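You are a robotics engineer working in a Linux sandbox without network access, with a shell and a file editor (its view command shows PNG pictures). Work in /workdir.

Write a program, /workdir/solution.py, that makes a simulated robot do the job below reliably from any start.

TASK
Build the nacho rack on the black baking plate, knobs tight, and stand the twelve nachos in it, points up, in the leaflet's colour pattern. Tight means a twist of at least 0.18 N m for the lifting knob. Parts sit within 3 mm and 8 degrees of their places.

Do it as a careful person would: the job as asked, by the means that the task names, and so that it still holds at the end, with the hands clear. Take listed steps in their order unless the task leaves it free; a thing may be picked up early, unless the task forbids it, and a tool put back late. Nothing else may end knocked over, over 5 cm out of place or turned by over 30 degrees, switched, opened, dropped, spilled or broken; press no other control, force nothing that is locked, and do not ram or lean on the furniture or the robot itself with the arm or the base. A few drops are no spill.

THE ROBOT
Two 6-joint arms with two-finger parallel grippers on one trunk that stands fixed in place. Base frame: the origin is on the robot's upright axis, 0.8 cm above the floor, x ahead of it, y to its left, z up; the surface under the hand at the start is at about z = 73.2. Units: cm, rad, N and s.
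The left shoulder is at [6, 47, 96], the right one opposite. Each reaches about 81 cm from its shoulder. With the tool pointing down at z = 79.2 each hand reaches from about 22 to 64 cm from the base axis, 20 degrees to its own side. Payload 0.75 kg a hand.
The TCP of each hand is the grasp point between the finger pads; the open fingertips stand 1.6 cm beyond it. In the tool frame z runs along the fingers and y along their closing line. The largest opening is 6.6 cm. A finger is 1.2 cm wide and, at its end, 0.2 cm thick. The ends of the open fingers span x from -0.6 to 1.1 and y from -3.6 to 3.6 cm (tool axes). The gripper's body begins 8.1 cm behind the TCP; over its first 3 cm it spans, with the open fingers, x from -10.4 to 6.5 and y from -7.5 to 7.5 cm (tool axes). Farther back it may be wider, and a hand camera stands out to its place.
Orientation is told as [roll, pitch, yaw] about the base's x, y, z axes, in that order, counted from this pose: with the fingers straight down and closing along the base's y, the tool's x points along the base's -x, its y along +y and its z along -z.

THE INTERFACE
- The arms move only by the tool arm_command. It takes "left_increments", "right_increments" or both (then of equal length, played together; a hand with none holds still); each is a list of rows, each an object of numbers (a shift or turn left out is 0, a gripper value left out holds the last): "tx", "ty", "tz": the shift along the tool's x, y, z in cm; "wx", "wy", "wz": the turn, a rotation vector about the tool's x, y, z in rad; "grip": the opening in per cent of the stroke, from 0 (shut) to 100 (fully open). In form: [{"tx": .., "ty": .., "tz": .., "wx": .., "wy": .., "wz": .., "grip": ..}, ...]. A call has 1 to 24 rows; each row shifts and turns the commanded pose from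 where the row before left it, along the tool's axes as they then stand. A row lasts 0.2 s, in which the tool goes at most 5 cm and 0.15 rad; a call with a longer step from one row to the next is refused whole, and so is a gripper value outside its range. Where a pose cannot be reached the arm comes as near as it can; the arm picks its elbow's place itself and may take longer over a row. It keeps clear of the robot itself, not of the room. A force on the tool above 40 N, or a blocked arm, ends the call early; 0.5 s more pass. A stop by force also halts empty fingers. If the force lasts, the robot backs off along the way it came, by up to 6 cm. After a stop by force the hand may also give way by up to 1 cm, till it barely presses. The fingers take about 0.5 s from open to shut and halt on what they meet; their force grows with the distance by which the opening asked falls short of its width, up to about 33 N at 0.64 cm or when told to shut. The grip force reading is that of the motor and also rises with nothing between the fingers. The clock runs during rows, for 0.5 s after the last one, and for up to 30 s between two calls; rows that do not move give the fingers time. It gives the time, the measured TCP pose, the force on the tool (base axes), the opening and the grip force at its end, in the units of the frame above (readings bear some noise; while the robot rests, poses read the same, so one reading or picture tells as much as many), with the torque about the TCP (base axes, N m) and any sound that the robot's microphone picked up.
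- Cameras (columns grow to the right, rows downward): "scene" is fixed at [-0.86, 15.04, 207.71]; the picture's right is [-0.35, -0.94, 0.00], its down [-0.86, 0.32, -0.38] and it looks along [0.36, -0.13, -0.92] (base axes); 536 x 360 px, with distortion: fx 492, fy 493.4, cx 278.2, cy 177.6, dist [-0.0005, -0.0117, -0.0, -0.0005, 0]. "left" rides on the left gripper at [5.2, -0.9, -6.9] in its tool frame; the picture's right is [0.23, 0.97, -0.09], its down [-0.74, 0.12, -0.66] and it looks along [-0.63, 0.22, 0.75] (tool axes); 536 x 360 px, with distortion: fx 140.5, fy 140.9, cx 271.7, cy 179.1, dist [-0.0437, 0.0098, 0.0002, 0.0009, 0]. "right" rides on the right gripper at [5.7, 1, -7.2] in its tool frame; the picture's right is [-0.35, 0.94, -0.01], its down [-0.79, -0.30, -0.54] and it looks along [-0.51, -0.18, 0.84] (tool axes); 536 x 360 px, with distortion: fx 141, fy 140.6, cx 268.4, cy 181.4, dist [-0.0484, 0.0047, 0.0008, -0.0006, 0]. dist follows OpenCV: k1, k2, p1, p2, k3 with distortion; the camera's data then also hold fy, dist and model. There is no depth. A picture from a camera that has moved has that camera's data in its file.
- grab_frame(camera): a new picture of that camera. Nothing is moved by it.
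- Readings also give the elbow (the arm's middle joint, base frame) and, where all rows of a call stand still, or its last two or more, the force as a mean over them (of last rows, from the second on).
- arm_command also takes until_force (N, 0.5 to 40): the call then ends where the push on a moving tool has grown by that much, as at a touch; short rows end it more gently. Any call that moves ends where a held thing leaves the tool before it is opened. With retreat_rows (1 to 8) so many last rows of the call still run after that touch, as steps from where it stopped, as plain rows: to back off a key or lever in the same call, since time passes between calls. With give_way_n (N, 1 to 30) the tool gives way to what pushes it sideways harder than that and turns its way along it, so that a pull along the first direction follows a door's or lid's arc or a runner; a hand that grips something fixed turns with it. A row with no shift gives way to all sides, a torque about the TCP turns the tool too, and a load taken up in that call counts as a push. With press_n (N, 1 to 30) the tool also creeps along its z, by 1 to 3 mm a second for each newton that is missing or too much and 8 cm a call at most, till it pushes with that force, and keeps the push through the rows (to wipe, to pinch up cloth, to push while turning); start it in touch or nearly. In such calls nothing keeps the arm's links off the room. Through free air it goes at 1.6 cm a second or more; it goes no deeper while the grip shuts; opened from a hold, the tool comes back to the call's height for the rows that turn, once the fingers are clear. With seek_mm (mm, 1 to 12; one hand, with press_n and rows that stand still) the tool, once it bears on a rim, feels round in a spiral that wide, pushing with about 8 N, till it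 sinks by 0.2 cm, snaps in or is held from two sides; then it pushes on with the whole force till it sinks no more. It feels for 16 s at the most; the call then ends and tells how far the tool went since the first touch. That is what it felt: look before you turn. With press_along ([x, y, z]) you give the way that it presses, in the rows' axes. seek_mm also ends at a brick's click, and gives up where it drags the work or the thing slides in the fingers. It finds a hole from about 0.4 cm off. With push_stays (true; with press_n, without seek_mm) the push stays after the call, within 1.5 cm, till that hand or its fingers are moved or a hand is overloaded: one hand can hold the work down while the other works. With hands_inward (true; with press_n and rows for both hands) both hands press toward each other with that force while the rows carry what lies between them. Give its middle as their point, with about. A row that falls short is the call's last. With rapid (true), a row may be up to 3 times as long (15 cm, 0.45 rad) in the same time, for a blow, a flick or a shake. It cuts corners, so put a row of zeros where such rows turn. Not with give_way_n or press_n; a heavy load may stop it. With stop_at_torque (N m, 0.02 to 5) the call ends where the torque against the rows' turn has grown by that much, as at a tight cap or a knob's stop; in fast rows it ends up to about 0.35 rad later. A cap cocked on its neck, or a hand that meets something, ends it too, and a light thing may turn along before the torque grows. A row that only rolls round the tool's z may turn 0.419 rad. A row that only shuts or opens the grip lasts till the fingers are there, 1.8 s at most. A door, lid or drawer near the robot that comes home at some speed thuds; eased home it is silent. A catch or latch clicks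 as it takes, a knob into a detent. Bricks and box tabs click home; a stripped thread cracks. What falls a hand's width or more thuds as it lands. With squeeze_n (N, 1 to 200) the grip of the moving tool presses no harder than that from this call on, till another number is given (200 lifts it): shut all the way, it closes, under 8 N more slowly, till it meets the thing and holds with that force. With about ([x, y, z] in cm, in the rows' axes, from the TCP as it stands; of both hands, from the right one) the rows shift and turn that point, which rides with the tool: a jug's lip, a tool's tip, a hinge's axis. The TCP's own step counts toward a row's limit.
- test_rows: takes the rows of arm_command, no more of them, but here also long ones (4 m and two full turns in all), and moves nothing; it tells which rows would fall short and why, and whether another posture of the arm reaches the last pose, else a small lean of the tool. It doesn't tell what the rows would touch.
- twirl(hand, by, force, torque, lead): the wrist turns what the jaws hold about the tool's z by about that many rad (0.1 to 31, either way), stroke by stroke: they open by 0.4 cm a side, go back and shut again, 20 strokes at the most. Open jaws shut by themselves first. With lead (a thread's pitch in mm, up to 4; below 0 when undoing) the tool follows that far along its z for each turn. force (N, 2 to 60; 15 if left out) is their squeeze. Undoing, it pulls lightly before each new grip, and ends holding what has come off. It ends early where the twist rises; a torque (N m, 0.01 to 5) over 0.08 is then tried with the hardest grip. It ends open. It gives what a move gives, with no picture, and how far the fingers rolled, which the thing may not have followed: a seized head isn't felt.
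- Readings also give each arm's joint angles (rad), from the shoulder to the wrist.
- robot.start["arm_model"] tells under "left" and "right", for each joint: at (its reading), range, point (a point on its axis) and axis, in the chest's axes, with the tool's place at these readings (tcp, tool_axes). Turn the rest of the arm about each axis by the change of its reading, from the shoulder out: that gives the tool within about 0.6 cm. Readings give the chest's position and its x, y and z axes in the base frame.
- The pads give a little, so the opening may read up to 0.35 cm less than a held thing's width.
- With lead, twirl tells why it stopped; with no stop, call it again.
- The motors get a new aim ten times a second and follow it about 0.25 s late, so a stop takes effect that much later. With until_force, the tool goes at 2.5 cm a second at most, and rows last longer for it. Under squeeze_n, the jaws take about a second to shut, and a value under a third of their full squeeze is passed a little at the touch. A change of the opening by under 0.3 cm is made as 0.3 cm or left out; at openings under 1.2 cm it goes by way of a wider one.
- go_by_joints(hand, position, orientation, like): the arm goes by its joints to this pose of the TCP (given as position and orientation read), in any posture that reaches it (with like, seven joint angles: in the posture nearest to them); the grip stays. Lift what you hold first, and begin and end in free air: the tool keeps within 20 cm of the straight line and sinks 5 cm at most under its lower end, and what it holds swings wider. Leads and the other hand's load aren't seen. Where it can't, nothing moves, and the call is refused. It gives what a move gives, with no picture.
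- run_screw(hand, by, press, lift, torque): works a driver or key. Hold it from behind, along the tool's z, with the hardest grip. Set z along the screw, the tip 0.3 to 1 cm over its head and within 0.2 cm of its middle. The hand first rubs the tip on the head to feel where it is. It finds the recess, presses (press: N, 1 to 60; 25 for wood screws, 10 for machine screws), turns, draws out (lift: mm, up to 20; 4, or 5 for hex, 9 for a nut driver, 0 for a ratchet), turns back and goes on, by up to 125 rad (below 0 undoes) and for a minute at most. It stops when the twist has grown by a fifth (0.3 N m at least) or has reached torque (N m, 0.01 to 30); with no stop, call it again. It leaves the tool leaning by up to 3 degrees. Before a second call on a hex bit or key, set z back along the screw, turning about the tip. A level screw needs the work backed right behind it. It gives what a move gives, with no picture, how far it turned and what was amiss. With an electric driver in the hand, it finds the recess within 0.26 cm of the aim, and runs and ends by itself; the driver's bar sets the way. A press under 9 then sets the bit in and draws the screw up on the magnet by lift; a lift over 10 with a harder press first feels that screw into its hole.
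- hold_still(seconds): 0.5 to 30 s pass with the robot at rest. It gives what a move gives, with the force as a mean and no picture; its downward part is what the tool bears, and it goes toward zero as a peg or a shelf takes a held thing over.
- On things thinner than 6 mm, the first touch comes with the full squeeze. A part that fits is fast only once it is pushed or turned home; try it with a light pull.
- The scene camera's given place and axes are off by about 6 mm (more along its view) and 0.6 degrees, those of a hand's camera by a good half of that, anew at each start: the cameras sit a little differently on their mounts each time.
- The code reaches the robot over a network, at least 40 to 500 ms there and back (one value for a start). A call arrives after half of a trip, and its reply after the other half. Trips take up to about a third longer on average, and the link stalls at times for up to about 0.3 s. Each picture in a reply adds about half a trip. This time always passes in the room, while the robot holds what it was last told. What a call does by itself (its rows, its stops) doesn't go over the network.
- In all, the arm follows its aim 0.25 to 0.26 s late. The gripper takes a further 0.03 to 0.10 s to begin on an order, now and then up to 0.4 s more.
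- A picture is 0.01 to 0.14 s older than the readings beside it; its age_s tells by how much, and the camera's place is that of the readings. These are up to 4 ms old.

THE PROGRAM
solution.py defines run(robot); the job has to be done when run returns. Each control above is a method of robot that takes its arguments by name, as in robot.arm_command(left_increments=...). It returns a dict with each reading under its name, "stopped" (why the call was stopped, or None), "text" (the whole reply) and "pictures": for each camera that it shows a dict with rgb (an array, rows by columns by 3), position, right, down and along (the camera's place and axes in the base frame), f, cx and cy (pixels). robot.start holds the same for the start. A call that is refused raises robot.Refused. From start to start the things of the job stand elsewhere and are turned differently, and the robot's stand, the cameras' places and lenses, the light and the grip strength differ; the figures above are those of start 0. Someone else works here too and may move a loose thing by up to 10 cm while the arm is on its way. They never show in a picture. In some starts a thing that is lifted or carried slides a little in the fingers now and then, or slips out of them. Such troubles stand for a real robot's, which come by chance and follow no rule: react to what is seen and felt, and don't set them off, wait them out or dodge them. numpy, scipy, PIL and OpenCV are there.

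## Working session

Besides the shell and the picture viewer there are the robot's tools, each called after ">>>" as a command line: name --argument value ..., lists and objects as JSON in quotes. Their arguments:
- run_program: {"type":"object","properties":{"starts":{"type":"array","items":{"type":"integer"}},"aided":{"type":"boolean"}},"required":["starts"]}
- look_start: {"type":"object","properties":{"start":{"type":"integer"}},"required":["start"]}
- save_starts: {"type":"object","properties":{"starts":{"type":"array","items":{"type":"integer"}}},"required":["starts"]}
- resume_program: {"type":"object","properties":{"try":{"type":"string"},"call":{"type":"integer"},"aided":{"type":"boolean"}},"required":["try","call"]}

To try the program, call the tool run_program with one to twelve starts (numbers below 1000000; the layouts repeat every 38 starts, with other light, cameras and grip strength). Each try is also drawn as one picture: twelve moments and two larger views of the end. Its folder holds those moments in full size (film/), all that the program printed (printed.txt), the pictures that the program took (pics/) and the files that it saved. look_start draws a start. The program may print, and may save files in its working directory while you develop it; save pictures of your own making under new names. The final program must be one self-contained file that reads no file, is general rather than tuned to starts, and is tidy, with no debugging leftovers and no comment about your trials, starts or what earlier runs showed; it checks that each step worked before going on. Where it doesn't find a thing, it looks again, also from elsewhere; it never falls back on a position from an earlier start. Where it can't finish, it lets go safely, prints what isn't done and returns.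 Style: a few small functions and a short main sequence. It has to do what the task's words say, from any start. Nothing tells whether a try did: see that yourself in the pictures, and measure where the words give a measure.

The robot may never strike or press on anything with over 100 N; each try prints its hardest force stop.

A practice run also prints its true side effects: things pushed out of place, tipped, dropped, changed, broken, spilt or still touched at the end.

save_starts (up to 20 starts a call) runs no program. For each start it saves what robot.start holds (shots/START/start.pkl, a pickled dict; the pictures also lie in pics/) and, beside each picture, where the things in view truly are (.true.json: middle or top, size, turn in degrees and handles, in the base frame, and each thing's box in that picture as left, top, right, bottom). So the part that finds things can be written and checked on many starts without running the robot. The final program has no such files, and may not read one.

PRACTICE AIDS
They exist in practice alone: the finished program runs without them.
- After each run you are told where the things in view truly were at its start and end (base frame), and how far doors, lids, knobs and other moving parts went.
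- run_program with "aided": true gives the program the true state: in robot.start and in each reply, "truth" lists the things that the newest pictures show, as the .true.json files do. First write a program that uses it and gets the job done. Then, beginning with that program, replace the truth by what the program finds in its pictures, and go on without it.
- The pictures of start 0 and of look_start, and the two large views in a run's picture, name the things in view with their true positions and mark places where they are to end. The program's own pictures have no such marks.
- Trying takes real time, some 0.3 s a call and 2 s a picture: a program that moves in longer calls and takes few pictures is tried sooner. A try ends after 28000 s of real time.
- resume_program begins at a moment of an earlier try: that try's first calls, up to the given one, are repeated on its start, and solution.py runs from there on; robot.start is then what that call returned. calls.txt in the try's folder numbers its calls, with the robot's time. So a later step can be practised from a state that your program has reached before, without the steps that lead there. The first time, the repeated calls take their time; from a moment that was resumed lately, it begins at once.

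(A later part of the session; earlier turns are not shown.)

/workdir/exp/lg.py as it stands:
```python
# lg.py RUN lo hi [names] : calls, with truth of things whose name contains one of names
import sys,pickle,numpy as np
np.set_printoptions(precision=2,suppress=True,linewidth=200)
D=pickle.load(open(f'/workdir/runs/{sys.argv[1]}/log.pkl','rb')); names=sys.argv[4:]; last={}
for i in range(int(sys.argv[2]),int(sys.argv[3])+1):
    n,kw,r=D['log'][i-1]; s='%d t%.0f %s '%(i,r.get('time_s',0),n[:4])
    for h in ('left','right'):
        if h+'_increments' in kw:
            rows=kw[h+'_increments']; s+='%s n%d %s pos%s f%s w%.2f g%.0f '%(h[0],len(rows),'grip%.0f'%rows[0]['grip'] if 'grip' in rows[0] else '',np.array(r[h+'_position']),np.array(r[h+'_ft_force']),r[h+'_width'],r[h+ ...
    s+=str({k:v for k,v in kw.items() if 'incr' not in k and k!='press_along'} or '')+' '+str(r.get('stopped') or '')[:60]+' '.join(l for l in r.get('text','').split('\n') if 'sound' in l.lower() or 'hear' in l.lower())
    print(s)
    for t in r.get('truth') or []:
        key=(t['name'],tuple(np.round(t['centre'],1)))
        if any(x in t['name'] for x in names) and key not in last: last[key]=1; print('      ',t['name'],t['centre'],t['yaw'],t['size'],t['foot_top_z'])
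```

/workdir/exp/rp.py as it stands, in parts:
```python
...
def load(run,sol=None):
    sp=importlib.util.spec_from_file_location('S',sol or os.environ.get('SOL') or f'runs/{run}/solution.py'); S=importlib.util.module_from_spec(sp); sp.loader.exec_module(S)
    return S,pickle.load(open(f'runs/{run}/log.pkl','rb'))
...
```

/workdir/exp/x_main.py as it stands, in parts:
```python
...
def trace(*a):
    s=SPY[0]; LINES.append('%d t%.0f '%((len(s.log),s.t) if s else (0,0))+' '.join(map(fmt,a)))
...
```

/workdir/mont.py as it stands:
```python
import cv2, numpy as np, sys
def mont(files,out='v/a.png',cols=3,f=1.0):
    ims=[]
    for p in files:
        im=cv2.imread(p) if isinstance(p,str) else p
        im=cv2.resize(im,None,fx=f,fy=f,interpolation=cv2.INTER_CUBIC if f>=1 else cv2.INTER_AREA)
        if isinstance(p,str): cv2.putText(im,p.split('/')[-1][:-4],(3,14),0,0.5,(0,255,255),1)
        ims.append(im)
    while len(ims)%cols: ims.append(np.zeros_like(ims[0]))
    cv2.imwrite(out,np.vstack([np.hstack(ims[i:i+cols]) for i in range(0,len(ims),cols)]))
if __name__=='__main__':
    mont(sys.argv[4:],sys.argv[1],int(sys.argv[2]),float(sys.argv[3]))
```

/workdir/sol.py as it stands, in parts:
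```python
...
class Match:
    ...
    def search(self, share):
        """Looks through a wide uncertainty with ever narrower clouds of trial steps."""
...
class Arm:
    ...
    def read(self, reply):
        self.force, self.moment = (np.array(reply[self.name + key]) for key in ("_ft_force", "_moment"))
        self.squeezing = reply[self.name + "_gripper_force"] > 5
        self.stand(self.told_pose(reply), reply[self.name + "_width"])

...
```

```bash
cd /workdir && sed -n 486,540p runs/037_start33/trace.txt | cut -c1-150 | grep -v "close.*\] \[.*xx"; python exp/lg.py 037_start33 660 690 bar plate | cut -c1-200 | grep -v "^[0-9]* t[0-9]* grab" | tail -32
```

```text
650 t1014 CARRY bar [34.90 -27.75 74.12] to [37.54 -6.49 76.26] right 0.32 [-0.00 0.00 1.73] [0.00 0.00 -1.00]
653 t1023   see bar (60 0.73 0.58 4.29)
653 t1023 close 4.14 0.25 [-0.25 -0.02 0.00 0.07 0.25 -0.42] [0.30 0.40 1.60]
654 t1024 close 2.56 0.13 [0.04 0.12 0.00 0.93 -0.17 -0.00] [-1.10 -0.30 1.20]
656 t1025   see bar (60 0.73 0.49 5.52)
656 t1025 close 1.31 0.06 [0.01 0.05 0.00 0.97 -0.19 0.00] [-0.90 -0.80 2.20]
657 t1027 close 0.87 0.10 [0.06 0.08 0.00 1.07 -0.25 0.14] [-0.60 -1.40 2.40]
658 t1028 close 0.43 0.14 [0.12 0.07 0.00 1.07 -0.25 0.15] [-0.70 -0.80 1.00]
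659 t1028 close 0.16 0.20 [0.15 0.12 0.00 1.13 -0.24 0.15] [-2.60 -0.90 2.40]
660 t1030 close 0.03 0.07 [0.06 -0.04 -0.00 0.79 -0.11 0.10] [-1.50 -0.50 1.70]
661 t1031 grip 1.57 [-0.05 -0.00 0.02 -0.00 -0.10 -0.00]
664 t1036   see bar (45 0.55 0.47 3.77)
664 t1036   see plate (169 0.21 0.96 2.52)
664 t1036 close 1.47 0.27 [0.10 0.25 0.01 1.15 -0.23 -0.06] [-0.70 0.10 2.30]
665 t1037 close 1.03 0.19 [0.10 0.16 0.00 0.96 -0.13 -0.03] [-2.00 -1.00 0.50]
667 t1038   see bar (45 0.55 0.52 3.84)
667 t1038   see plate (147 0.19 0.94 2.26)
667 t1038 close 0.48 0.12 [0.06 0.10 0.00 0.99 -0.21 -0.04] [-1.00 -0.70 1.80]
668 t1040 close 0.38 0.11 [-0.01 -0.10 -0.00 0.27 -0.10 -0.00] [-0.90 -0.90 1.30]
669 t1041 close 0.28 0.17 [-0.03 -0.17 -0.00 0.10 -0.04 0.00] [1.40 1.00 2.70]
670 t1042 close -0.13 0.16 [0.01 0.13 0.00 0.90 -0.19 0.29] [-2.30 -3.40 1.10]
670 t1042 lower 1.93 [0.01 0.13 0.00 0.90 -0.19 0.29] [-2.30 -3.40 1.10]
671 t1042 lower 1.57 [0.01 0.18 0.00 1.07 -0.17 -0.16] [-3.10 -4.60 0.80]
672 t1044 lower 1.47 [-0.14 -0.14 -0.00 0.28 0.14 -0.15] [-1.10 -1.50 1.60]
673 t1044 lower 1.06 [-0.12 -0.07 -0.00 0.50 0.02 -0.09] [-3.00 -3.20 0.40]
674 t1045 lower 0.98 [-0.06 -0.05 -0.00 0.56 -0.09 -0.03] [-4.10 -5.90 7.80]
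675 t1046 lower 0.93 [-0.08 -0.06 -0.00 0.50 -0.09 -0.09] [-4.30 -6.60 12.70]
676 t1051 !! stopped in row 3 (right hand): it sank and bears again, or is held from two sides; the commanded pose is now the measured one ()
676 t1051 seek stopped in row 3 (right hand): it sank and bears again, or is held from two sides; the commanded pose is now the measured one [-3.00 -3
677 t1051   see bar (41 0.50 0.77 16.08)
677 t1051   see plate (104 0.13 0.98 12.68)
677 t1051 lower 0.75 [-0.05 -0.04 0.00 0.64 5.40 -0.20] [-3.00 -3.40 0.90]
678 t1052 lower 0.71 [-0.06 -0.03 0.00 0.10 3.91 -0.23] [-2.90 -2.90 2.60]
679 t1054 lower 0.66 [-0.08 -0.04 0.00 -0.21 2.98 -0.21] [-4.60 -6.60 10.00]
681 t1056   see bar (43 0.52 0.73 1.78)
681 t1056   see plate (172 0.22 0.96 2.16)
681 t1056 close 1.82 0.11 [0.05 0.06 -0.00 -0.21 0.58 -0.30] [-2.40 -2.50 0.90]
682 t1058 close 1.31 0.08 [0.02 0.05 -0.00 -0.19 0.59 -0.24] [-0.80 -0.20 1.60]
684 t1058   see bar (43 0.52 0.74 1.78)
684 t1058   see plate (150 0.19 0.98 2.32)
684 t1058 close 0.86 0.12 [-0.03 0.11 0.00 -0.07 0.38 0.04] [-2.60 -3.60 1.50]
685 t1060 close 0.42 0.10 [-0.01 0.09 -0.00 -0.07 0.42 0.14] [-2.20 -2.40 1.40]
686 t1061 close 0.06 0.07 [0.02 0.04 -0.00 -0.18 0.32 0.16] [-1.10 -2.90 1.20]
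686 t1061 lower 2.12 [0.02 0.04 -0.00 -0.18 0.32 0.16] [-1.10 -2.90 1.20]
687 t1062 lower 1.95 [-0.01 -0.02 0.00 -0.41 0.33 0.20] [-2.10 -1.70 1.60]
688 t1063 lower 1.50 [-0.02 0.04 0.00 -0.18 0.33 0.06] [-2.50 -3.60 1.60]
689 t1064 lower 1.16 [-0.04 0.02 0.00 -0.18 0.28 0.13] [-4.10 -4.90 1.40]
690 t1065 lower 0.81 [-0.04 -0.05 0.00 -0.41 0.30 -0.07] [-2.60 -3.00 1.30]
691 t1066 lower 0.68 [-0.08 -0.07 0.00 -0.41 0.19 -0.01] [-7.40 -9.50 9.50]
692 t1082 seek None [9.60 1.40 5.30]
693 t1082   see bar (39 0.48 0.89 1.81)
693 t1082   see plate (107 0.13 0.79 12.01)
693 t1082 lower 0.69 [-0.07 0.03 -0.00 -1.08 0.25 0.80] [9.60 1.40 5.30]
694 t1084 lower 0.64 [-0.05 0.04 -0.00 -1.08 0.34 0.41] [5.40 -3.90 7.80]
695 t1085 lower 0.63 [-0.06 0.03 -0.00 -1.20 0.36 -0.04] [2.50 -7.40 12.30]
671 t1042 arm_ r n1  pos[37.49 -7.11 79.49] f[-3.1 -4.6  0.8] w1.57 g33  
       clamp bar [37.2, -6.6, 79.1] -111.0 [1.7, 12.6, 0.7] [77.9, 80.2]
672 t1044 arm_ r n1  pos[37.73 -6.88 79.38] f[-1.1 -1.5  1.6] w1.57 g33  
       clamp bar [37.4, -6.3, 79.0] -111.0 [1.7, 12.6, 0.7] [77.8, 80.1]
673 t1044 arm_ r n1  pos[37.69 -6.94 78.97] f[-3.  -3.2  0.4] w1.57 g33  
       clamp bar [37.4, -6.4, 78.6] -111.0 [1.7, 12.6, 0.7] [77.4, 79.7]
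674 t1045 arm_ r n1  pos[37.63 -6.93 78.89] f[-4.1 -5.9  7.8] w1.57 g33  
       clamp bar [37.3, -6.4, 78.5] -112.0 [1.7, 12.6, 0.7] [77.3, 79.6]
675 t1046 arm_ r n1  pos[37.65 -6.93 78.84] f[-4.3 -6.6 12.7] w1.57 g33  
       clamp bar [37.3, -6.4, 78.4] -112.0 [1.7, 12.6, 0.7] [77.3, 79.6]
676 t1051 arm_ r n3  pos[37.59 -6.99 77.63] f[-3.  -3.4  0.9] w1.57 g33 {'press_n': 6, 'seek_mm': 4} stopped in row 3 (right hand): it sank and bears again, or i
       clamp bar [37.3, -6.4, 77.2] -112.0 [1.7, 12.6, 0.7] [76.3, 78.2]
678 t1052 arm_ r n1  pos[37.61 -7.01 77.61] f[-2.9 -2.9  2.6] w1.57 g33  
       clamp bar [37.3, -6.5, 77.2] -112.0 [1.7, 12.6, 0.7] [76.4, 78.0]
679 t1054 arm_ r n1  pos[37.63 -7.01 77.55] f[-4.6 -6.6 10. ] w1.57 g33  
680 t1056 arm_ r n10  pos[37.48 -7.09 80.66] f[-2.4 -2.5  0.9] w1.57 g33  
       clamp bar [37.2, -6.5, 80.3] -112.0 [1.7, 12.6, 0.7] [79.9, 80.7]
682 t1058 arm_ r n1  pos[37.52 -7.09 80.19] f[-0.8 -0.2  1.6] w1.57 g33  
       clamp bar [37.2, -6.5, 79.8] -112.0 [1.7, 12.6, 0.7] [79.4, 80.2]
683 t1058 arm_ r n1  pos[37.54 -7.16 79.68] f[-2.6 -3.6  1.5] w1.57 g33  
       clamp bar [37.2, -6.6, 79.3] -112.0 [1.7, 12.6, 0.7] [78.9, 79.7]
685 t1060 arm_ r n1  pos[37.55 -7.14 79.28] f[-2.2 -2.4  1.4] w1.57 g33  
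       clamp bar [37.2, -6.6, 78.9] -112.0 [1.7, 12.6, 0.7] [78.5, 79.3]
686 t1061 arm_ r n1  pos[37.53 -7.09 78.92] f[-1.1 -2.9  1.2] w1.57 g33  
       clamp bar [37.2, -6.5, 78.6] -112.0 [1.7, 12.6, 0.7] [78.1, 79.0]
687 t1062 arm_ r n1  pos[37.58 -7.04 78.74] f[-2.1 -1.7  1.6] w1.57 g33  
       clamp bar [37.3, -6.5, 78.4] -112.0 [1.7, 12.6, 0.7] [77.9, 78.8]
688 t1063 arm_ r n1  pos[37.57 -7.1  78.3 ] f[-2.5 -3.6  1.6] w1.57 g33  
       clamp bar [37.3, -6.5, 77.9] -112.0 [1.7, 12.6, 0.7] [77.5, 78.4]
689 t1064 arm_ r n1  pos[37.59 -7.09 77.96] f[-4.1 -4.9  1.4] w1.57 g33  
       clamp bar [37.3, -6.5, 77.6] -112.0 [1.7, 12.6, 0.7] [77.2, 78.0]
690 t1065 arm_ r n1  pos[37.61 -7.03 77.6 ] f[-2.6 -3.   1.3] w1.57 g33  
```

```bash
cd /workdir && sed -n 540,592p runs/037_start33/trace.txt | cut -c1-130 | grep -v " close "; python - <<'E'
import pickle,numpy as np
D=pickle.load(open('/workdir/runs/037_start33/log.pkl','rb'))
for i in (650,664,675,677,691,693,700,706,709,720,726,729,775):
    r=D['log'][i-1][2]
    print(i,[(t['name'][:7],t['centre'],t['yaw'],t['foot_top_z']) for t in r.get('truth') or [] if 'bar' in t['name'] and t['centre'][1]<0 or 'plate' in t['name']])
E
python exp/rp.py 037_start33 656 684 693 700 709 722
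```

```text
695 t1085 lower 0.63 [-0.06 0.03 -0.00 -1.20 0.36 -0.04] [2.50 -7.40 12.30]
697 t1088   see bar (43 0.52 0.59 1.79)
697 t1088   see plate (134 0.17 0.08 2.02)
700 t1090   see bar (43 0.52 0.77 15.98)
700 t1090   see plate (134 0.17 0.81 20.00)
703 t1094 lower 2.08 [-0.02 -0.03 -0.00 1.36 -0.59 -0.06] [0.50 1.20 1.40]
704 t1094 lower 1.83 [-0.04 0.01 -0.00 1.25 -0.52 -0.04] [0.10 1.60 1.90]
705 t1095 lower 1.53 [-0.03 0.03 0.00 1.47 -0.52 -0.06] [0.50 0.20 2.10]
706 t1096 lower 1.19 [-0.04 0.05 0.00 1.59 -0.42 0.04] [-0.10 -1.10 2.00]
707 t1097 lower 0.82 [-0.03 -0.05 -0.00 1.45 0.20 0.21] [0.00 0.70 2.50]
708 t1098 lower 0.75 [-0.05 -0.09 -0.00 1.32 -0.00 -0.01] [-4.30 -6.50 11.70]
709 t1115 seek None [7.20 9.70 6.00]
710 t1115   see bar (39 0.48 0.85 16.29)
710 t1115   see plate (92 0.12 0.90 11.87)
710 t1115 lower 0.79 [-0.00 0.07 0.00 0.89 -0.54 -0.42] [7.20 9.70 6.00]
711 t1116 lower 0.73 [0.01 0.08 0.00 0.78 -0.54 -0.43] [4.50 6.90 10.00]
713 t1119   see bar (42 0.51 0.78 1.78)
713 t1119   see plate (165 0.21 0.92 2.37)
716 t1122   see bar (42 0.51 0.79 1.78)
716 t1122   see plate (142 0.18 0.93 2.43)
718 t1124 lower 2.08 [0.03 -0.01 -0.00 -0.17 0.23 0.21] [-3.70 -4.60 2.50]
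719 t1125 lower 1.89 [0.04 -0.03 -0.00 -0.28 0.24 0.11] [-2.20 -3.80 1.80]
720 t1126 lower 1.58 [0.01 -0.05 0.00 -0.17 0.24 0.10] [-2.50 -3.90 3.00]
721 t1127 lower 1.10 [0.02 0.02 -0.00 0.05 0.15 -0.32] [-2.80 -3.10 0.70]
722 t1128 lower 1.00 [0.04 -0.03 0.00 -0.06 0.03 -0.08] [-5.90 -8.80 8.60]
723 t1145 seek None [-2.30 -1.30 4.90]
724 t1145   see bar (39 0.48 0.90 1.80)
724 t1145   see plate (109 0.14 0.88 11.53)
724 t1145 lower 0.72 [-0.08 0.02 0.00 -0.34 0.19 -0.65] [-2.30 -1.30 4.90]
725 t1146 lower 0.64 [-0.09 0.01 0.00 -0.41 0.16 -0.62] [-5.30 -6.70 14.10]
726 t1163 seek None [-3.10 3.70 6.10]
727 t1163   see bar (39 0.48 0.90 1.79)
727 t1163   see plate (109 0.14 0.99 11.80)
727 t1163 lower 0.66 [-0.13 0.10 -0.00 -1.63 0.20 -0.05] [-3.10 3.70 6.10]
728 t1165 lower 0.63 [-0.09 0.09 -0.00 -1.60 0.24 0.07] [-5.30 0.10 11.50]
729 t1167 TROUBLE the bar does not go into its place
775 t1240   confirm plate [39.42 0.53 76.13] [0.00 0.00 1.00] 0.92 2148.34
775 t1240   confirm board [43.36 -31.90 74.81] [0.00 0.00 1.00] 0.98 168.29
775 t1240   confirm board [56.17 16.59 74.81] [0.00 0.00 1.00] 0.97 476.04
775 t1240   confirm knob [43.92 18.31 75.42] [0.00 0.00 1.00] 0.90 204.69
775 t1240   confirm knob [34.93 -18.37 75.44] [0.03 -0.03 -1.00] 0.80 253.67
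775 t1240   confirm yellow nacho [48.99 15.82 76.26] [0.00 0.00 1.00] 0.55 589.96
650 [('baking ', [40.7, 2.0, 76.1], -112.0, [74.1, 78.1]), ('clamp b', [35.0, -27.2, 75.3], -127.0, [74.1, 76.5])]
664 [('baking ', [40.7, 2.0, 76.1], -112.0, [74.1, 78.1]), ('clamp b', [37.1, -6.6, 81.0], -111.0, [79.8, 82.1])]
675 [('baking ', [40.7, 2.0, 76.1], -112.0, [74.1, 78.1]), ('clamp b', [37.3, -6.4, 78.4], -112.0, [77.3, 79.6])]
677 [('baking ', [40.7, 2.0, 76.1], -112.0, [74.1, 78.1]), ('clamp b', [37.3, -6.4, 77.2], -112.0, [76.3, 78.2])]
691 [('baking ', [40.7, 2.0, 76.1], -112.0, [74.1, 78.1]), ('clamp b', [37.4, -6.5, 77.1], -112.0, [76.7, 77.5])]
693 [('baking ', [40.6, 1.8, 76.1], -113.0, [74.1, 78.1]), ('clamp b', [37.0, -6.7, 77.1], -113.0, [76.7, 77.5])]
700 [('baking ', [39.5, 2.0, 76.1], -116.0, [74.1, 78.1]), ('clamp b', [36.8, -6.4, 79.3], -113.0, [78.8, 79.7])]
706 [('baking ', [39.5, 2.0, 76.1], -116.0, [74.1, 78.1]), ('clamp b', [35.3, -6.2, 77.6], -117.0, [77.0, 78.2])]
709 [('baking ', [39.4, 1.8, 76.1], -116.0, [74.1, 78.1]), ('clamp b', [35.3, -6.4, 77.1], -116.0, [76.6, 77.6])]
720 [('baking ', [39.3, 1.6, 76.1], -116.0, [74.1, 78.1]), ('clamp b', [35.2, -6.5, 77.9], -116.0, [77.4, 78.4])]
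726 [('baking ', [39.1, 1.1, 76.1], -116.0, [74.1, 78.1]), ('clamp b', [35.2, -7.3, 77.0], -116.0, [76.6, 77.5])]
729 [('baking ', [39.1, 0.5, 76.1], -115.0, [74.1, 78.1]), ('clamp b', [35.7, -8.5, 79.4], -117.0, [79.0, 79.9])]
775 [('baking ', [39.1, 0.5, 76.1], -115.0, [74.1, 78.1]), ('clamp b', [33.6, -35.9, 95.0], -30.0, [93.9, 96.1])]
Trouble: stopped in row 6 (right hand): the held thing left the tool; the commanded pose is now the measured one
Trouble: the rail is not where it was
Trouble: stopped in row 8 (left hand): the held thing left the tool; the commanded pose is now the measured one
Trouble: stopped in row 9 (right hand): the held thing left the tool; the commanded pose is now the measured one
Trouble: the bar is not where it was
```

View /workdir/v/a.png

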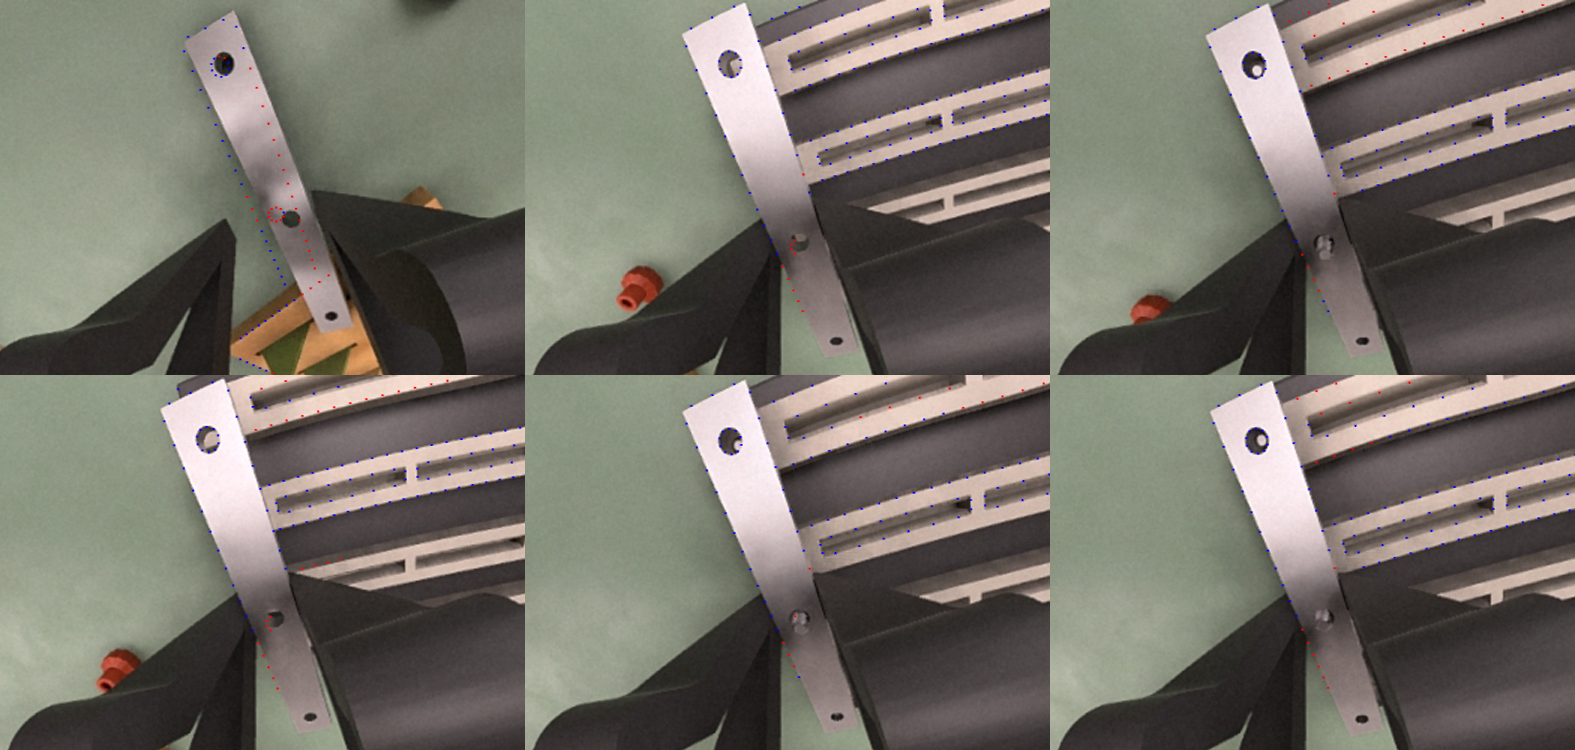

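```bash
cd /workdir && python - <<'E'
import pickle,numpy as np,glob,re,collections
D=pickle.load(open('/workdir/runs/037_start34/log.pkl','rb'))
last=None
for i in list(range(440,512))+list(range(985,1065)):
    r=D['log'][i-1][2]
    s=[(t['centre'],t['yaw']) for t in r.get('truth') or [] if 'plate' in t['name']]
    if s and s!=last: print(i,s); last=s
K=[];Q=collections.defaultdict(list)
for f in sorted(glob.glob('runs/03[267]_*/trace.txt')):
    L=open(f).read().split('\n'); cur=None
    for k,l in enumerate(L):
        w=l.split()
        if len(w)<4: continue
        if w[2]=='CARRY': cur=w[3]; held=False; first=True; lows=[]; seeks=0
        if w[2]=='grip': held=True
        if w[2] in('PLATE','FOUND'): cur=None
        if cur=='knob' and w[2]=='lower': lows.append((float(w[3]),float(w[-1][:-1])))
        if cur=='knob' and w[2]=='seek': lows.append('S')
        if cur=='knob' and w[2]=='stroke' and first:
            first=False; K.append((f[5:-10],[a for a,b in zip(lows,lows[1:]+['S']) if b=='S'],w[-1][:-1]))
        if w[2]=='see' and '(' in l and cur:
            c,sh,q,d=map(float,re.search(r'\((.*)\)',l).group(1).split())
            if c and sh>0.1: Q[(w[3],cur if w[3]=='plate' and cur in('rail','bar','knob') else '',held if w[3]!='plate' else first)].append(q)
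a=np.array([k[1][-1] for k in K if k[1]]); print(len(a),np.sort(a[:,0]).round(2)); print([k for k in K if len(k[1])>1 or k[1] and k[1][-1][1]<5])
for k,v in sorted(Q.items()): print(k,len(v),np.percentile(v,(0,1,3,10,50)).round(2))
E
sed -n 738,752p runs/037_start34/trace.txt | cut -c1-150
```

```text
440 [([41.2, 2.3, 77.0], -98.0)]
444 [([41.1, 2.3, 77.0], -98.0)]
448 [([40.9, 2.4, 77.0], -99.0)]
460 [([40.9, 2.4, 77.0], -100.0)]
493 [([40.7, 2.7, 77.0], -98.0)]
495 [([40.8, 3.8, 77.0], -99.0)]
1011 [([40.7, 3.8, 77.0], -99.0)]
1017 [([40.7, 3.8, 77.0], -98.0)]
1021 [([40.7, 3.9, 77.0], -98.0)]
1022 [([40.7, 3.9, 77.1], -98.0)]
1023 [([40.7, 3.9, 77.0], -98.0)]
1028 [([40.6, 4.0, 77.0], -98.0)]
1034 [([40.6, 4.0, 77.1], -98.0)]
1035 [([40.6, 4.0, 77.0], -98.0)]
1039 [([40.5, 4.0, 77.0], -97.0)]
1040 [([40.5, 4.1, 77.0], -98.0)]
1051 [([40.4, 4.2, 77.0], -99.0)]
1053 [([39.4, 4.7, 77.0], -105.0)]
1056 [([38.6, 5.0, 77.0], -110.0)]
60 [0.07 0.22 0.31 0.35 0.36 0.37 0.37 0.37 0.39 0.41 0.42 0.42 0.43 0.43
 0.43 0.44 0.46 0.46 0.46 0.46 0.46 0.49 0.49 0.5  0.5  0.51 0.51 0.51
 0.51 0.52 0.53 0.53 0.54 0.54 0.54 0.55 0.55 0.57 0.57 0.58 0.6  0.6
 0.6  0.6  0.6  0.61 0.61 0.62 0.62 0.63 0.64 0.64 0.66 0.67 0.68 0.68
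 0.68 0.72 0.74 0.81]
[('032_start17', [(1.19, 7.1), (0.5, 8.2)], '2.72'), ('032_start23', [(1.15, 7.7), (0.49, 9.9)], '2.70'), ('032_start24', [(1.21, 6.7), (0.62, 8.8)], '2.88'), ('032_start35', [(1.01, 9.2), (0.53, 12.0)], '2.84'), ('032_start48', [(0.99, 6.7), (0.37, 10.0)], '2.75'), ('032_start7', [(1.09, 6.0), (0.72, 5.6)], '2.97'), ('032_start9', [(1.24, 7.5), (0.6, 15.4)], '2.92'), ('036_start1', [(1.06, 6.5), (0.43, 10.3)], '2.87'), ('036_start12', [(1.01, 7.1), (0.5, 11.2)], '2.80'), ('036_start15', [(0.78, 12.3), (0.68, 12.1)], '2.97'), ('036_start16', [(1.05, 13.0), (0.68, 17.4)], '2.61'), ('036_start19', [(1.19, 6.7), (0.61, 12.6)], '2.79'), ('036_start20', [(1.05, 5.6), (0.51, 10.3)], '2.81'), ('036_start25', [(1.22, 5.1), (0.6, 9.3)], '2.63'), ('036_start25', [(1.03, 6.1), (0.51, 13.2)], '2.58'), ('037_start15', [(1.06, 6.2), (0.6, 9.2)], '2.78'), ('037_start15', [(1.17, 5.4), (0.57, 9.6)], '2.79'), ('037_start27', [(0.79, 12.0), (0.67, 10.7)], '2.85'), ('037_start27', [(1.2, 5.1), (0.81, 12.0)], '2.88'), ('037_start28', [(0.97, 9.1), (0.46, 8.3)], '2.88'), ('037_start34', [(1.23, 6.6), (0.66, 8.7)], '2.73'), ('037_start34', [(0.8, 8.3), (0.07, 2.2)], '2.58'), ('037_start36', [(1.09, 6.2), (0.58, 14.4)], '2.44'), ('037_start37', [(1.19, 5.7), (0.57, 8.3)], '2.71')]
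('bar', '', False) 225 [0.03 0.6  0.71 0.76 0.94]
('bar', '', True) 399 [0.32 0.47 0.55 0.6  0.75]
('board', '', False) 660 [0.76 0.83 0.89 0.93 0.99]
('board', '', True) 110 [0.84 0.91 0.93 0.94 0.98]
('green', '', False) 36 [0.35 0.38 0.45 0.57 0.8 ]
('green', '', True) 209 [0.21 0.37 0.55 0.65 0.86]
('knob', '', False) 164 [0.   0.   0.57 0.84 0.94]
('knob', '', True) 689 [0.18 0.42 0.47 0.54 0.72]
('plate', '', True) 1261 [0.05 0.5  0.57 0.63 0.76]
('plate', 'bar', True) 488 [0.08 0.6  0.67 0.71 0.8 ]
('plate', 'knob', False) 506 [0.07 0.52 0.6  0.67 0.76]
('plate', 'knob', True) 172 [0.19 0.49 0.62 0.69 0.82]
('plate', 'rail', True) 617 [0.14 0.64 0.72 0.79 0.93]
('rail', '', False) 427 [0.   0.19 0.86 0.91 0.99]
('rail', '', True) 534 [0.3  0.58 0.67 0.77 0.94]
('red', '', False) 25 [0.24 0.3  0.43 0.68 0.89]
('red', '', True) 181 [0.46 0.52 0.64 0.78 0.94]
('yellow', '', False) 23 [0.51 0.53 0.58 0.68 0.81]
('yellow', '', True) 175 [0.51 0.67 0.78 0.83 0.94]
1044 t1689 twist -1.153 [0.14 0.12 0.33] [-0.40 -0.90 -0.20] 2.41
1046 t1692 twist -1.007 [0.37 0.01 0.09] [-0.60 -0.40 1.30] 2.41
1047 t1693 twist -0.884 [0.41 0.10 0.06] [2.30 -3.20 2.60] 2.41
1048 t1695 twist -0.760 [0.40 -0.29 0.01] [1.40 -2.10 2.30] 2.41
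1049 t1697 twist -0.644 [0.03 -0.16 0.05] [2.90 -2.20 1.20] 2.41
1050 t1698 twist -0.529 [0.26 -0.27 0.09] [0.90 0.00 1.80] 2.41
1051 t1700 twist -0.467 [-0.07 -0.20 0.56] [-2.20 1.50 0.10] 2.41
1053 t1703 twist -0.301 [0.20 0.13 0.19] [2.70 -0.60 2.50] 2.41
1054 t1704 twist -0.195 [0.26 -0.12 0.40] [-0.20 0.40 0.00] 2.41
1056 t1707 twist -0.091 [0.12 0.04 0.41] [1.80 -1.30 0.50] 2.41
1061 t1711   see knob (30 0.50 0.88 4.26)
1061 t1711   see plate (240 0.26 0.07 5.26)
1061 t1711 TROUBLE the plate is not where it was
1109 t1786   confirm plate [38.09 4.94 77.04] [0.00 0.00 1.00] 0.85 2070.24
1109 t1786   confirm board [52.83 30.67 75.58] [0.00 0.00 1.00] 0.97 243.56
```

```bash
cd /workdir && cat src/c_vision.py | sed -n 75,206p; sed -n 1,123p src/d_world.py
```

```text
    start = planes[:, :3] @ eye + planes[:, 3]
    rate = (points - eye) @ planes[:, :3].T
    at = -start / np.where(abs(rate) < 1e-9, 1e-9, rate)
    enter = np.where(rate <= -1e-9, at, 0).max(1)
    leave = np.where(rate > -1e-9, at, 1).min(1)
    return np.maximum(enter, 0) < np.minimum(leave, 1)


class Match:
    """Fits a shape's edges to a view, near a pose and within that pose's covariance.

    The result is a step in the shape's own axes, followed by a change of scale.
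    """
    ACROSS = np.arange(-3.5, 3.6, 0.5)
    STIFF = np.diag((1, 1, 1, 1e6, 1e6, 1e6, 1e6))

    def __init__(self, view, node, covariance, hidden):
        self.view, self.edges, self.start, self.scale, self.hidden = view, node.edges, node.pose, node.size, hidden
        self.step, self.bloom, self.quality, self.count, self.doubt = np.zeros(7), 0.0, 0.0, 0, 0.0
        self.covariance, self.shape, self.lenience = covariance + 1e-10 * np.eye(7), node.shape, 2.1 if node.held else 1.5
        self.prior = inv(self.covariance)
        if self.choose_edges():
            self.search(1.0)
            self.search(0.25)
        for width in (1.2, 0.7, 0.45):
            if (width < 1 or self.choose_edges()) and self.count:
                self.refine(width)

    @property
    def pose(self):
        return self.start @ frame(self.step[:6])

    @property
    def sound(self):
        """The wider the search was, the more it takes to trust its result."""
        quality, share = (np.interp(self.doubt, (1, 8), bounds) for bounds in ((0.45, 0.75), (0.1, 0.4)))
        return self.quality > quality and (self.share > share or self.count > 60)

    def evidence(self, covariance):
        """The log likelihood of the edges found, had the pose this covariance."""
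        widened = np.eye(7) + self.information @ covariance
        return (self.pull @ covariance @ np.linalg.solve(widened, self.pull) - np.linalg.slogdet(widened)[1]) / 2

    def choose_edges(self):
        rows = self.edges
        sight = (inv(self.pose) @ self.view.pose)[:3, 3] - rows[:, :3] * self.scale
        unlit = is_rim(rows) & (rows[:, 12] > 0.5) & (rows[:, 6:9] @ self.start[2, :3] < 0.7)
        self.rows = rows[((sight * rows[:, 6:9]).sum(1) > 0) & ((sight * rows[:, 9:12]).sum(1) < 0) & ~unlit]
        pixels, _, _, room = self.lay_out()
        inside = self.view.within(pixels)
        self.rows = self.rows[inside & (room > 1.2)]
        self.rows = self.rows[~self.hidden(apply(self.pose, self.rows[:, :3] * self.scale))]
        self.share = len(self.rows) / max(1, (~inside | (room > 1.2)).sum())
        self.count = len(self.rows) if len(self.rows) >= 8 else 0
        return self.count

    def lay_out(self):
        """The edges' pixels, their outward normals, how a step moves them and their room in pixels."""
        rows, size, project = self.rows, self.scale + self.step[6], self.view.project
        seen = inv(self.view.pose) @ self.pose
        points = apply(seen, rows[:, :3] * size)
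        pixels = project(points)
        rate = (project(points[:, None] + 1e-3 * seen[:3, :3].T) - pixels[:, None]) * 1e3
        along = np.einsum("nij,ni->nj", rate, np.cross(rows[:, 6:9], rows[:, 3:6]))
        normal = along[:, ::-1] * (-1, 1) / (norm(along, axis=1)[:, None] + 1e-9)
        slope = np.einsum("nij,nj->ni", rate, normal)
        moves = np.c_[slope, np.cross(rows[:, :3] * size, slope), (rows[:, :3] * slope).sum(1)]
        room = rows[:, 12] * np.where(is_rim(rows), abs((slope * rows[:, 3:6]).sum(1)), norm(slope, axis=1))
        return pixels, normal, moves, room

    def drops(self, pixels, normal, across):
        """How much the shape's colour falls off at distances across each edge."""
        line = pixels[:, None] + across[:, None] * normal[:, None]
        side = (normal[:, ::-1] * (-1, 1))[:, None]
        colours, tints = sum(self.view.sample(line + k * side) for k in (-1, 0, 1)) / 3, self.rows[:, None, 13:]
        level = (colours * tints).sum(2)
        if self.shape not in NACHOS:
            return -np.gradient(level, across, axis=1)
        unlike = norm(colours - (0.3 + 0.7 * level[..., None] / (tints[0] ** 2).sum()) * tints, axis=2)
        inside = likeness(self.view.hues(line - 1.2 * normal[:, None]), COLOURS[self.shape], self.lenience)
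        woodier = colours @ (0.7, -1.6, 1.25) * (self.shape is YELLOW)
        return inside * np.maximum(1.6 * np.gradient(unlike, across, axis=1), np.gradient(woodier, across, axis=1))

    def search(self, share):
        """Looks through a wide uncertainty with ever narrower clouds of trial steps."""
        pixels, normal, moves, _ = self.lay_out()
        cloud = self.covariance * share ** 2
        doubt = np.percentile(np.sqrt(((moves @ cloud) * moves).sum(1)), 90)
        self.doubt = max(self.doubt, doubt)
        if doubt < 0.8:
            return
        span = int(min(3 * doubt + 4, 70))
        score = np.tanh(self.drops(pixels, normal, np.arange(-span, span + 1.0)) / 0.1).clip(0) ** 2
        chance, mean, weight = np.random.default_rng(0), np.zeros(7), self.worth(moves)
        starts = np.arange(len(score)) * score.shape[1]
        for blur in np.geomspace(max(doubt / 4, 1.0), 0.8, 4 if doubt < 3 else 9):
            soft = cv2.GaussianBlur(score, (2 * int(3 * blur) + 1, 1), blur).ravel() * np.sqrt(blur)
            steps = mean + chance.standard_normal((500, 7)) @ np.linalg.cholesky(cloud).T
            at = np.int32(steps @ moves.T + span + 0.5).clip(0, 2 * span)
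            whole = steps + self.step
            worth = 60 * soft[starts + at] @ weight - 0.5 * ((whole @ self.prior) * whole).sum(1)
            best = steps[np.argsort(-worth)[:40]]
            mean, cloud = best[:10].mean(0), 0.8 * np.cov(best.T) + 0.2 * cloud
        self.step += mean

    def worth(self, moves):
        """Weights that favour the few edges which alone fix a direction, such as a rail's ends."""
        leverage = ((moves @ inv(moves.T @ moves + self.STIFF)) * moves).sum(1) ** 0.6
        return leverage / leverage.sum()

    def refine(self, width):
        pixels, normal, moves, _ = self.lay_out()
        drop = self.drops(pixels, normal, self.ACROSS)
        before, here, after = drop[:, :-2], drop[:, 1:-1], drop[:, 2:]
        peaks = here * (here >= before) * (here > after) * np.exp(-0.5 * (self.ACROSS[1:-1] / (2.5 * width)) ** 2)
        at = np.arange(len(drop)), peaks.argmax(1)
        bend = np.maximum(2 * here[at] - before[at] - after[at], 1e-6)
        offset = self.ACROSS[1:-1][at[1]] + 0.25 * (after[at] - before[at]) / bend
        clear = ((here[at] * (peaks[at] > 0) - 0.025) / 0.035).clip(0, 1)
        aim = offset + moves @ self.step
        for _ in range(3):
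            weight = clear / (1 + ((aim - moves @ self.step - self.bloom) / width) ** 2) ** 2
            weight = weight / (0.3 ** 2 * (1 + weight.sum() / 40))
            common = weight / (weight.sum() + 1 / 0.25 ** 2)
            lever = (moves - common @ moves).T * weight
            self.information, self.pull = lever @ moves, lever @ aim
            self.step = np.linalg.solve(self.information + self.prior, self.pull)
            self.bloom = np.clip(common @ (aim - moves @ self.step), -0.5, 0.7)
        self.fits = clear * (abs(aim - moves @ self.step - self.bloom) < 0.8)
        self.quality = self.fits @ self.worth(moves)


# ---------------------------------------------------------------- the filter

class Node:
    """A frame whose place on its parent is estimated, with or without a shape. `fitted` marks a part in its seat."""

    def __init__(self, world, parent, local, doubt, shape=None):
        self.world, self.shape, self.joint = world, shape, np.eye(4)
        self.span = slice(6 * len(world.nodes), 6 * len(world.nodes) + 6)
        self.put(parent, local, doubt)

    @property
    def pose(self):
        return (self.parent.pose if self.parent else np.eye(4)) @ self.joint @ self.local

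    @property
    def size(self):
        return self.world.scale if self.shape.scales else 1.0

    @property
    def middle(self):
        return apply(self.pose, self.shape.middle * self.size)

    @property
    def points(self):
        return apply(self.pose, self.shape.surface * self.size)

    @property
    def edges(self):
        """Its own edges and those of the rack's parts that are fitted on it."""
        parts = [part for part in self.parts if part.fitted and part.shape not in NACHOS]
        return np.vstack([self.shape.edges] + [moved_edges(scaled(part.local, 1 / self.size), part.shape.edges) for part in parts])

    @property
    def parts(self):
        return [node for node in self.world.nodes if node.parent is self]

    @property
    def held(self):
        return self.parent.shape is PALM

    @property
    def pinched(self):
        """Whether this is a nacho held by its faces, which the hand's own camera sees edge on."""
        return self.held and self.shape in NACHOS and abs(self.local[1, 1]) > 0.5

    @property
    def upright(self):
        return max((self.pose @ alike)[2, 2] for alike in self.shape.alike) > 0.98

    @property
    def found(self):
        return self.shape not in COLOURS or self.parent is not None and self.parent.found

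    def distance(self, points):
        return self.shape.distance(apply(inv(self.pose), points) / self.size) * self.size

    def lever(self, at):
        """How the filter's state moves this frame, as a step of the pose `at` fixed to it."""
        rows = self.parent.lever(at) if self.parent else np.zeros((6, len(self.world.covariance)))
        rows[:, self.span] = adjoint(inv(at) @ self.pose)
        return rows

    def put(self, parent, local, doubt):
        """Forgets where the frame was, and sets it on a parent."""
        self.parent, self.local, self.fitted = parent, local, False
        self.fade(np.zeros(6), doubt)

    def fit(self, parent, local):
        self.put(parent, local, np.zeros(6))
        self.fitted = True

    def lose(self):
        self.put(None, np.eye(4), np.zeros(6))

    def fade(self, kept, doubt):
        """Keeps a share of each error and adds a fresh doubt."""
        covariance = self.world.covariance
        covariance[self.span] *= np.asarray(kept)[:, None]
        covariance[:, self.span] *= kept
        self.loosen(np.diag(np.square(doubt)))

    def loosen(self, covariance):
        self.world.covariance[self.span, self.span] += covariance


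class Filter:
    """The joint estimate of all frames, with the parts' common scale as its last entry."""
    ROOM = 47

    def __init__(self):
        self.nodes, self.scale = [], 1.0
        self.covariance = np.diag(np.r_[np.zeros(6 * self.ROOM), 0.05 ** 2])

    def add(self, parent, local, doubt, shape=None):
        self.nodes.append(Node(self, parent, local, doubt, shape))
        return self.nodes[-1]

    def save(self):
        return self.scale, self.covariance.copy(), {node: node.local for node in self.nodes}

    def restore(self, saved):
        self.scale, self.covariance, places = saved
        for node, local in places.items():
            node.local = local

    def relation(self, node, other):
        """How the state moves a node against another and changes its size, and the covariance of both."""
        pose = node.pose
        rows = np.vstack([node.lever(pose) - other.lever(pose), np.zeros(len(self.covariance))])
        rows[6, -1] = node.shape.scales
        return rows, rows @ self.covariance @ rows.T

    def update(self, rows, information, pull):
        cross = self.covariance @ rows.T
        gain = cross @ inv(np.eye(len(rows)) + information @ rows @ cross)
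        self.covariance -= gain @ information @ cross.T
        self.covariance += (self.covariance.T - self.covariance) / 2
        change = gain @ pull
        self.scale += change[-1]
        for node in self.nodes:
            node.local = node.local @ frame(change[node.span])
```

```bash
cd /workdir && cat src/e_arm.py; python - <<'E'
import pickle,numpy as np
D=pickle.load(open('/workdir/runs/037_start34/log.pkl','rb'))
r=D['log'][492][2]; print([k for k in r if not k.startswith(('left','right'))]); print([l for l in r['text'].split('\n') if not l.startswith(('left','right','chest'))])
E
```

```text
# ---------------------------------------------------------------- the arms

UPPER_ARM, FOREARM, WRIST = (5.955, 0, 30), 30, 19.97
STRETCH, SHOULDER_STOP = 60.3, 1.212
PLATFORM = 17.1, 84.8  # The arms keep clear of their platform, out to this x and up to this z.
BACKLASH, SAG = np.array([2, 14, 6, 3, 3, 3]) / 1000, np.array([0, 10, 0, 0, 0, 0]) / 1000
JOINT_AXES, RELUCTANCE = (5, 4, 4, 5, 4, 5), (100, 50, 200, 100, 70, 70)
LEAST_TURN = np.array([1, 1.5, 3, 2, 2, 2]) / 1000
WOBBLE = spread(0.04, 0.04, 0.12, 0.12)


class Arm:
    """An arm's chain of frames, each with its estimated error, and its last readings."""

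    def __init__(self, world, name, start):
        self.world, self.name, self.side = world, name, 1 if name == "left" else -1
        self.shoulder = np.array([6, 47 * self.side, 96.0])
        self.reading = self.command = self.told_pose(start)
        self.mount = inv(self.reading) @ camera_pose(start["pictures"][name])
        self.gain = np.float32(1)
        self.links = [world.add(None, shift(*self.shoulder), (0.6, 0.3, 0.3, 0.001, 0.001, 0.001))]
        for axis, doubt in zip(JOINT_AXES, (0.6, 0.6, 0.6, 1.5, 1.5, 3)):
            self.links.append(world.add(self.links[-1], np.eye(4), np.eye(6)[axis] * doubt * DEG))
        self.tool = world.add(self.links[-1], np.eye(4), WOBBLE, PALM)
        self.tool.joint = shift(z=WRIST)
        self.camera = world.add(self.tool, self.mount, spread(0.3, 0.3, 0.4, 0.4))
        self.fingers = [world.add(self.tool, np.eye(4), (0, 0.02, 0, 0, 0, 0), FINGERS[side]) for side in (1, -1)]
        self.read(start)

    def told_pose(self, reply):
        pose = shift(*reply[self.name + "_position"])
        pose[:3, :3] = Rotation.from_euler("xyz", reply[self.name + "_orientation"]).as_matrix() * (-1, 1, -1)
        return pose

    def read(self, reply):
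        self.force, self.moment = (np.array(reply[self.name + key]) for key in ("_ft_force", "_moment"))
        self.squeezing = reply[self.name + "_gripper_force"] > 5
        self.stand(self.told_pose(reply), reply[self.name + "_width"])

    def stand(self, reading, width):
        """Sets the chain to a reading. The tool's own small error is renewed the more, the farther it has moved."""
        kept = np.exp(-norm(step_of(inv(self.reading) @ reading) / (40, 40, 40, 2, 2, 2)))
        self.tool.local = frame(step_of(self.tool.local) * kept)
        self.tool.fade(np.full(6, kept), WOBBLE * np.sqrt(1 - kept ** 2))
        self.reading, self.width = reading, width
        for link, joint in zip(self.links[1:], self.joint_frames(self.angles(reading))):
            link.joint = joint
        for finger, side in zip(self.fingers, (1, -1)):
            finger.joint = shift(y=side * width / 2)

    @staticmethod
    def joint_frames(q):
        return (turn(z=q[0]), turn(y=q[1]), shift(*UPPER_ARM) @ turn(y=q[2]),
                shift(z=FOREARM) @ turn(z=q[3]), turn(y=q[4]), turn(z=q[5]))

    def pose_of(self, angles):
        return np.linalg.multi_dot([shift(*self.shoulder), *self.joint_frames(angles), shift(z=WRIST)])

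    def wrist(self, pose):
        return pose[:3, 3] - WRIST * pose[:3, 2] - self.shoulder

    def angles(self, pose):
        """The joint angles that give a pose, or that stretch toward it."""
        x, y, z = wrist = self.wrist(pose)
        upper, crook = norm(UPPER_ARM), np.arctan2(UPPER_ARM[0], UPPER_ARM[2])
        far = min(norm(wrist), upper + FOREARM - 0.05)
        rise = np.arccos((upper ** 2 + far ** 2 - FOREARM ** 2) / (2 * upper * far))
        bend = np.arccos((far ** 2 - upper ** 2 - FOREARM ** 2) / (2 * upper * FOREARM))
        q = np.arctan2(y, x), np.arctan2(np.hypot(x, y), z) - rise - crook, bend + crook
        m = (turn(z=q[0]) @ turn(y=q[1] + q[2])).T @ pose
        return np.r_[q, np.arctan2(m[1, 2], m[0, 2]), np.arccos(m[2, 2]), np.arctan2(m[2, 1], -m[2, 0])]

    def angles_for(self, pose):
        """The joint readings at which the tool truly has a pose."""
        angles = self.angles(pose)
        for _ in range(3):
            chain = [joint @ link.local for joint, link in zip(self.joint_frames(angles), self.links[1:])]
            true = np.linalg.multi_dot([self.links[0].pose, *chain, self.tool.joint @ self.tool.local])
            angles = self.angles(self.pose_of(angles) @ inv(true) @ pose)
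        return angles

    @property
    def load(self):
        return next((thing for thing in self.world.things if thing.parent is self.tool), None)

    @property
    def other(self):
        return self.world.arms[self.side > 0]

    @property
    def rolled(self):
        return self.angles(self.reading)[5]

    @property
    def slack(self):
        """How far each joint's command is ahead of the joint."""
        return self.angles(self.command) + SAG - self.angles(self.reading)

    def line(self, start, end, pace):
        """Poses on the straight way between two postures, with the wrist turning as its joints allow."""
        a, b = self.pose_of(start)[:3, 3], self.pose_of(end)[:3, 3]
        for count in itertools.count(int(norm(b - a) / pace) + 1):
            poses = [self.pose_of(angles) for angles in np.linspace(start, end, count + 1)]
            for pose, point in zip(poses, np.linspace(a, b, count + 1)):
                pose[:3, 3] = point
            if all(norm(step_of(inv(p) @ q)[3:]) < 0.145 for p, q in zip(poses, poses[1:])):
                return poses[1:]

    def reachable(self, pose):
        """The nearest pose, turned the same way, that neither the stretched arm nor the shoulder's stop rules out."""
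        wrist = self.wrist(pose)
        angles = self.angles(shift(*wrist * min(0, STRETCH / norm(wrist) - 1)) @ pose)
        angles[1] = min(angles[1], SHOULDER_STOP)
        return shift(*self.wrist(self.pose_of(angles)) - wrist) @ pose

    def rows(self, path):
        path = [self.reachable(pose) for pose in path]
        steps = [step_of(inv(a) @ b) for a, b in zip([self.command] + path, path)]
        self.command = path[-1]
        return [dict(zip(("tx", "ty", "tz", "wx", "wy", "wz"), step.round(6).tolist())) for step in steps]

    def route(self, poses, pace):
        """The commands that take the tool through true poses, with each joint's backlash taken up first."""
        stops = [self.angles(self.reading)] + [self.angles_for(pose) for pose in poses]
        slack, path = self.slack.clip(-BACKLASH, BACKLASH), []
        for start, end in zip(stops, stops[1:]):
            slack = np.where(abs(end - start) > 0.0005, np.sign(end - start) * BACKLASH, slack)
            path += self.line(self.angles((path or [self.command])[-1]), start + slack - SAG, 4)
            path += self.line(start + slack - SAG, end + slack - SAG, pace)
        return path + path[-1:]

    def anchor(self, before):
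        """Joints that have turned freely have their backlash taken up, which tells where the command now stands."""
        after = self.angles(self.reading)
        slack = np.where(abs(after - before) > 0.0035, np.sign(after - before), self.slack).clip(-BACKLASH, BACKLASH)
        self.command = self.pose_of(after + slack - SAG)

    def move(self, *poses, pace=4.0):
        before = self.angles_for(poses[-2]) if len(poses) > 1 else self.angles(self.reading)
        self.world.drive({self: self.route(poses, pace)})
        self.anchor(before)

    def ease(self):
        """Takes the command back to where the arm is, so that it presses on nothing."""
        end = self.angles(self.reading) + self.slack.clip(-BACKLASH / 2, BACKLASH / 2) - SAG
        self.world.drive({self: self.line(self.angles(self.command), end, 4)})

    def send(self, rows, **options):
        return self.world.call(self.world.robot.arm_command, **{self.name + "_increments": rows}, **options)

    def roll(self, angle, step, ahead=0.0, rests=0, **options):
        """Turns the tool about its own axis, and tells whether that was stopped."""
        count = int(abs(angle) / step) + 1
        stopped = self.send([{"wz": float(angle / count), "tz": ahead / count}] * count + [{}] * rests, **options)["stopped"]
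        self.command = self.reading if stopped else self.command @ shift(z=ahead) @ turn(z=angle)
        return stopped

    def nudge(self, at, step, sharpness):
        """Moves a frame that rides with the tool by a small step. The shoulder, which sticks most, only sinks."""
        rows = self.tool.lever(at)
        rates = np.stack([rows[:, link.span][:, axis] for link, axis in zip(self.links[1:], JOINT_AXES)], 1)
        system = np.vstack([rates * sharpness[:, None], np.diag(RELUCTANCE)])
        way = np.linalg.lstsq(system, np.r_[step * sharpness, np.zeros(6)], rcond=None)[0]
        way[1] = max(way[1], 0)
        way /= max(1, abs(way).max() / 0.1)
        sense = np.sign(way) * (abs(way) > LEAST_TURN)
        way += sense * np.maximum(0.6 * BACKLASH - sense * self.slack, 0)
        start = self.angles(self.command)
        self.world.drive({self: self.line(start, start + way, 1.5)})

    def grip(self, width, **options):
        self.send([{"grip": float(np.clip(width / 0.066, 0, 100))}], **options)


['stopped', 'text', 'time_s', 'the left tool went since the first touch', 'chest position', 'chest axes', 'truth', 'pictures']
['time_s: 702.0', 'the left tool went since the first touch: [-0.49, 0.34, -0.02]']
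```

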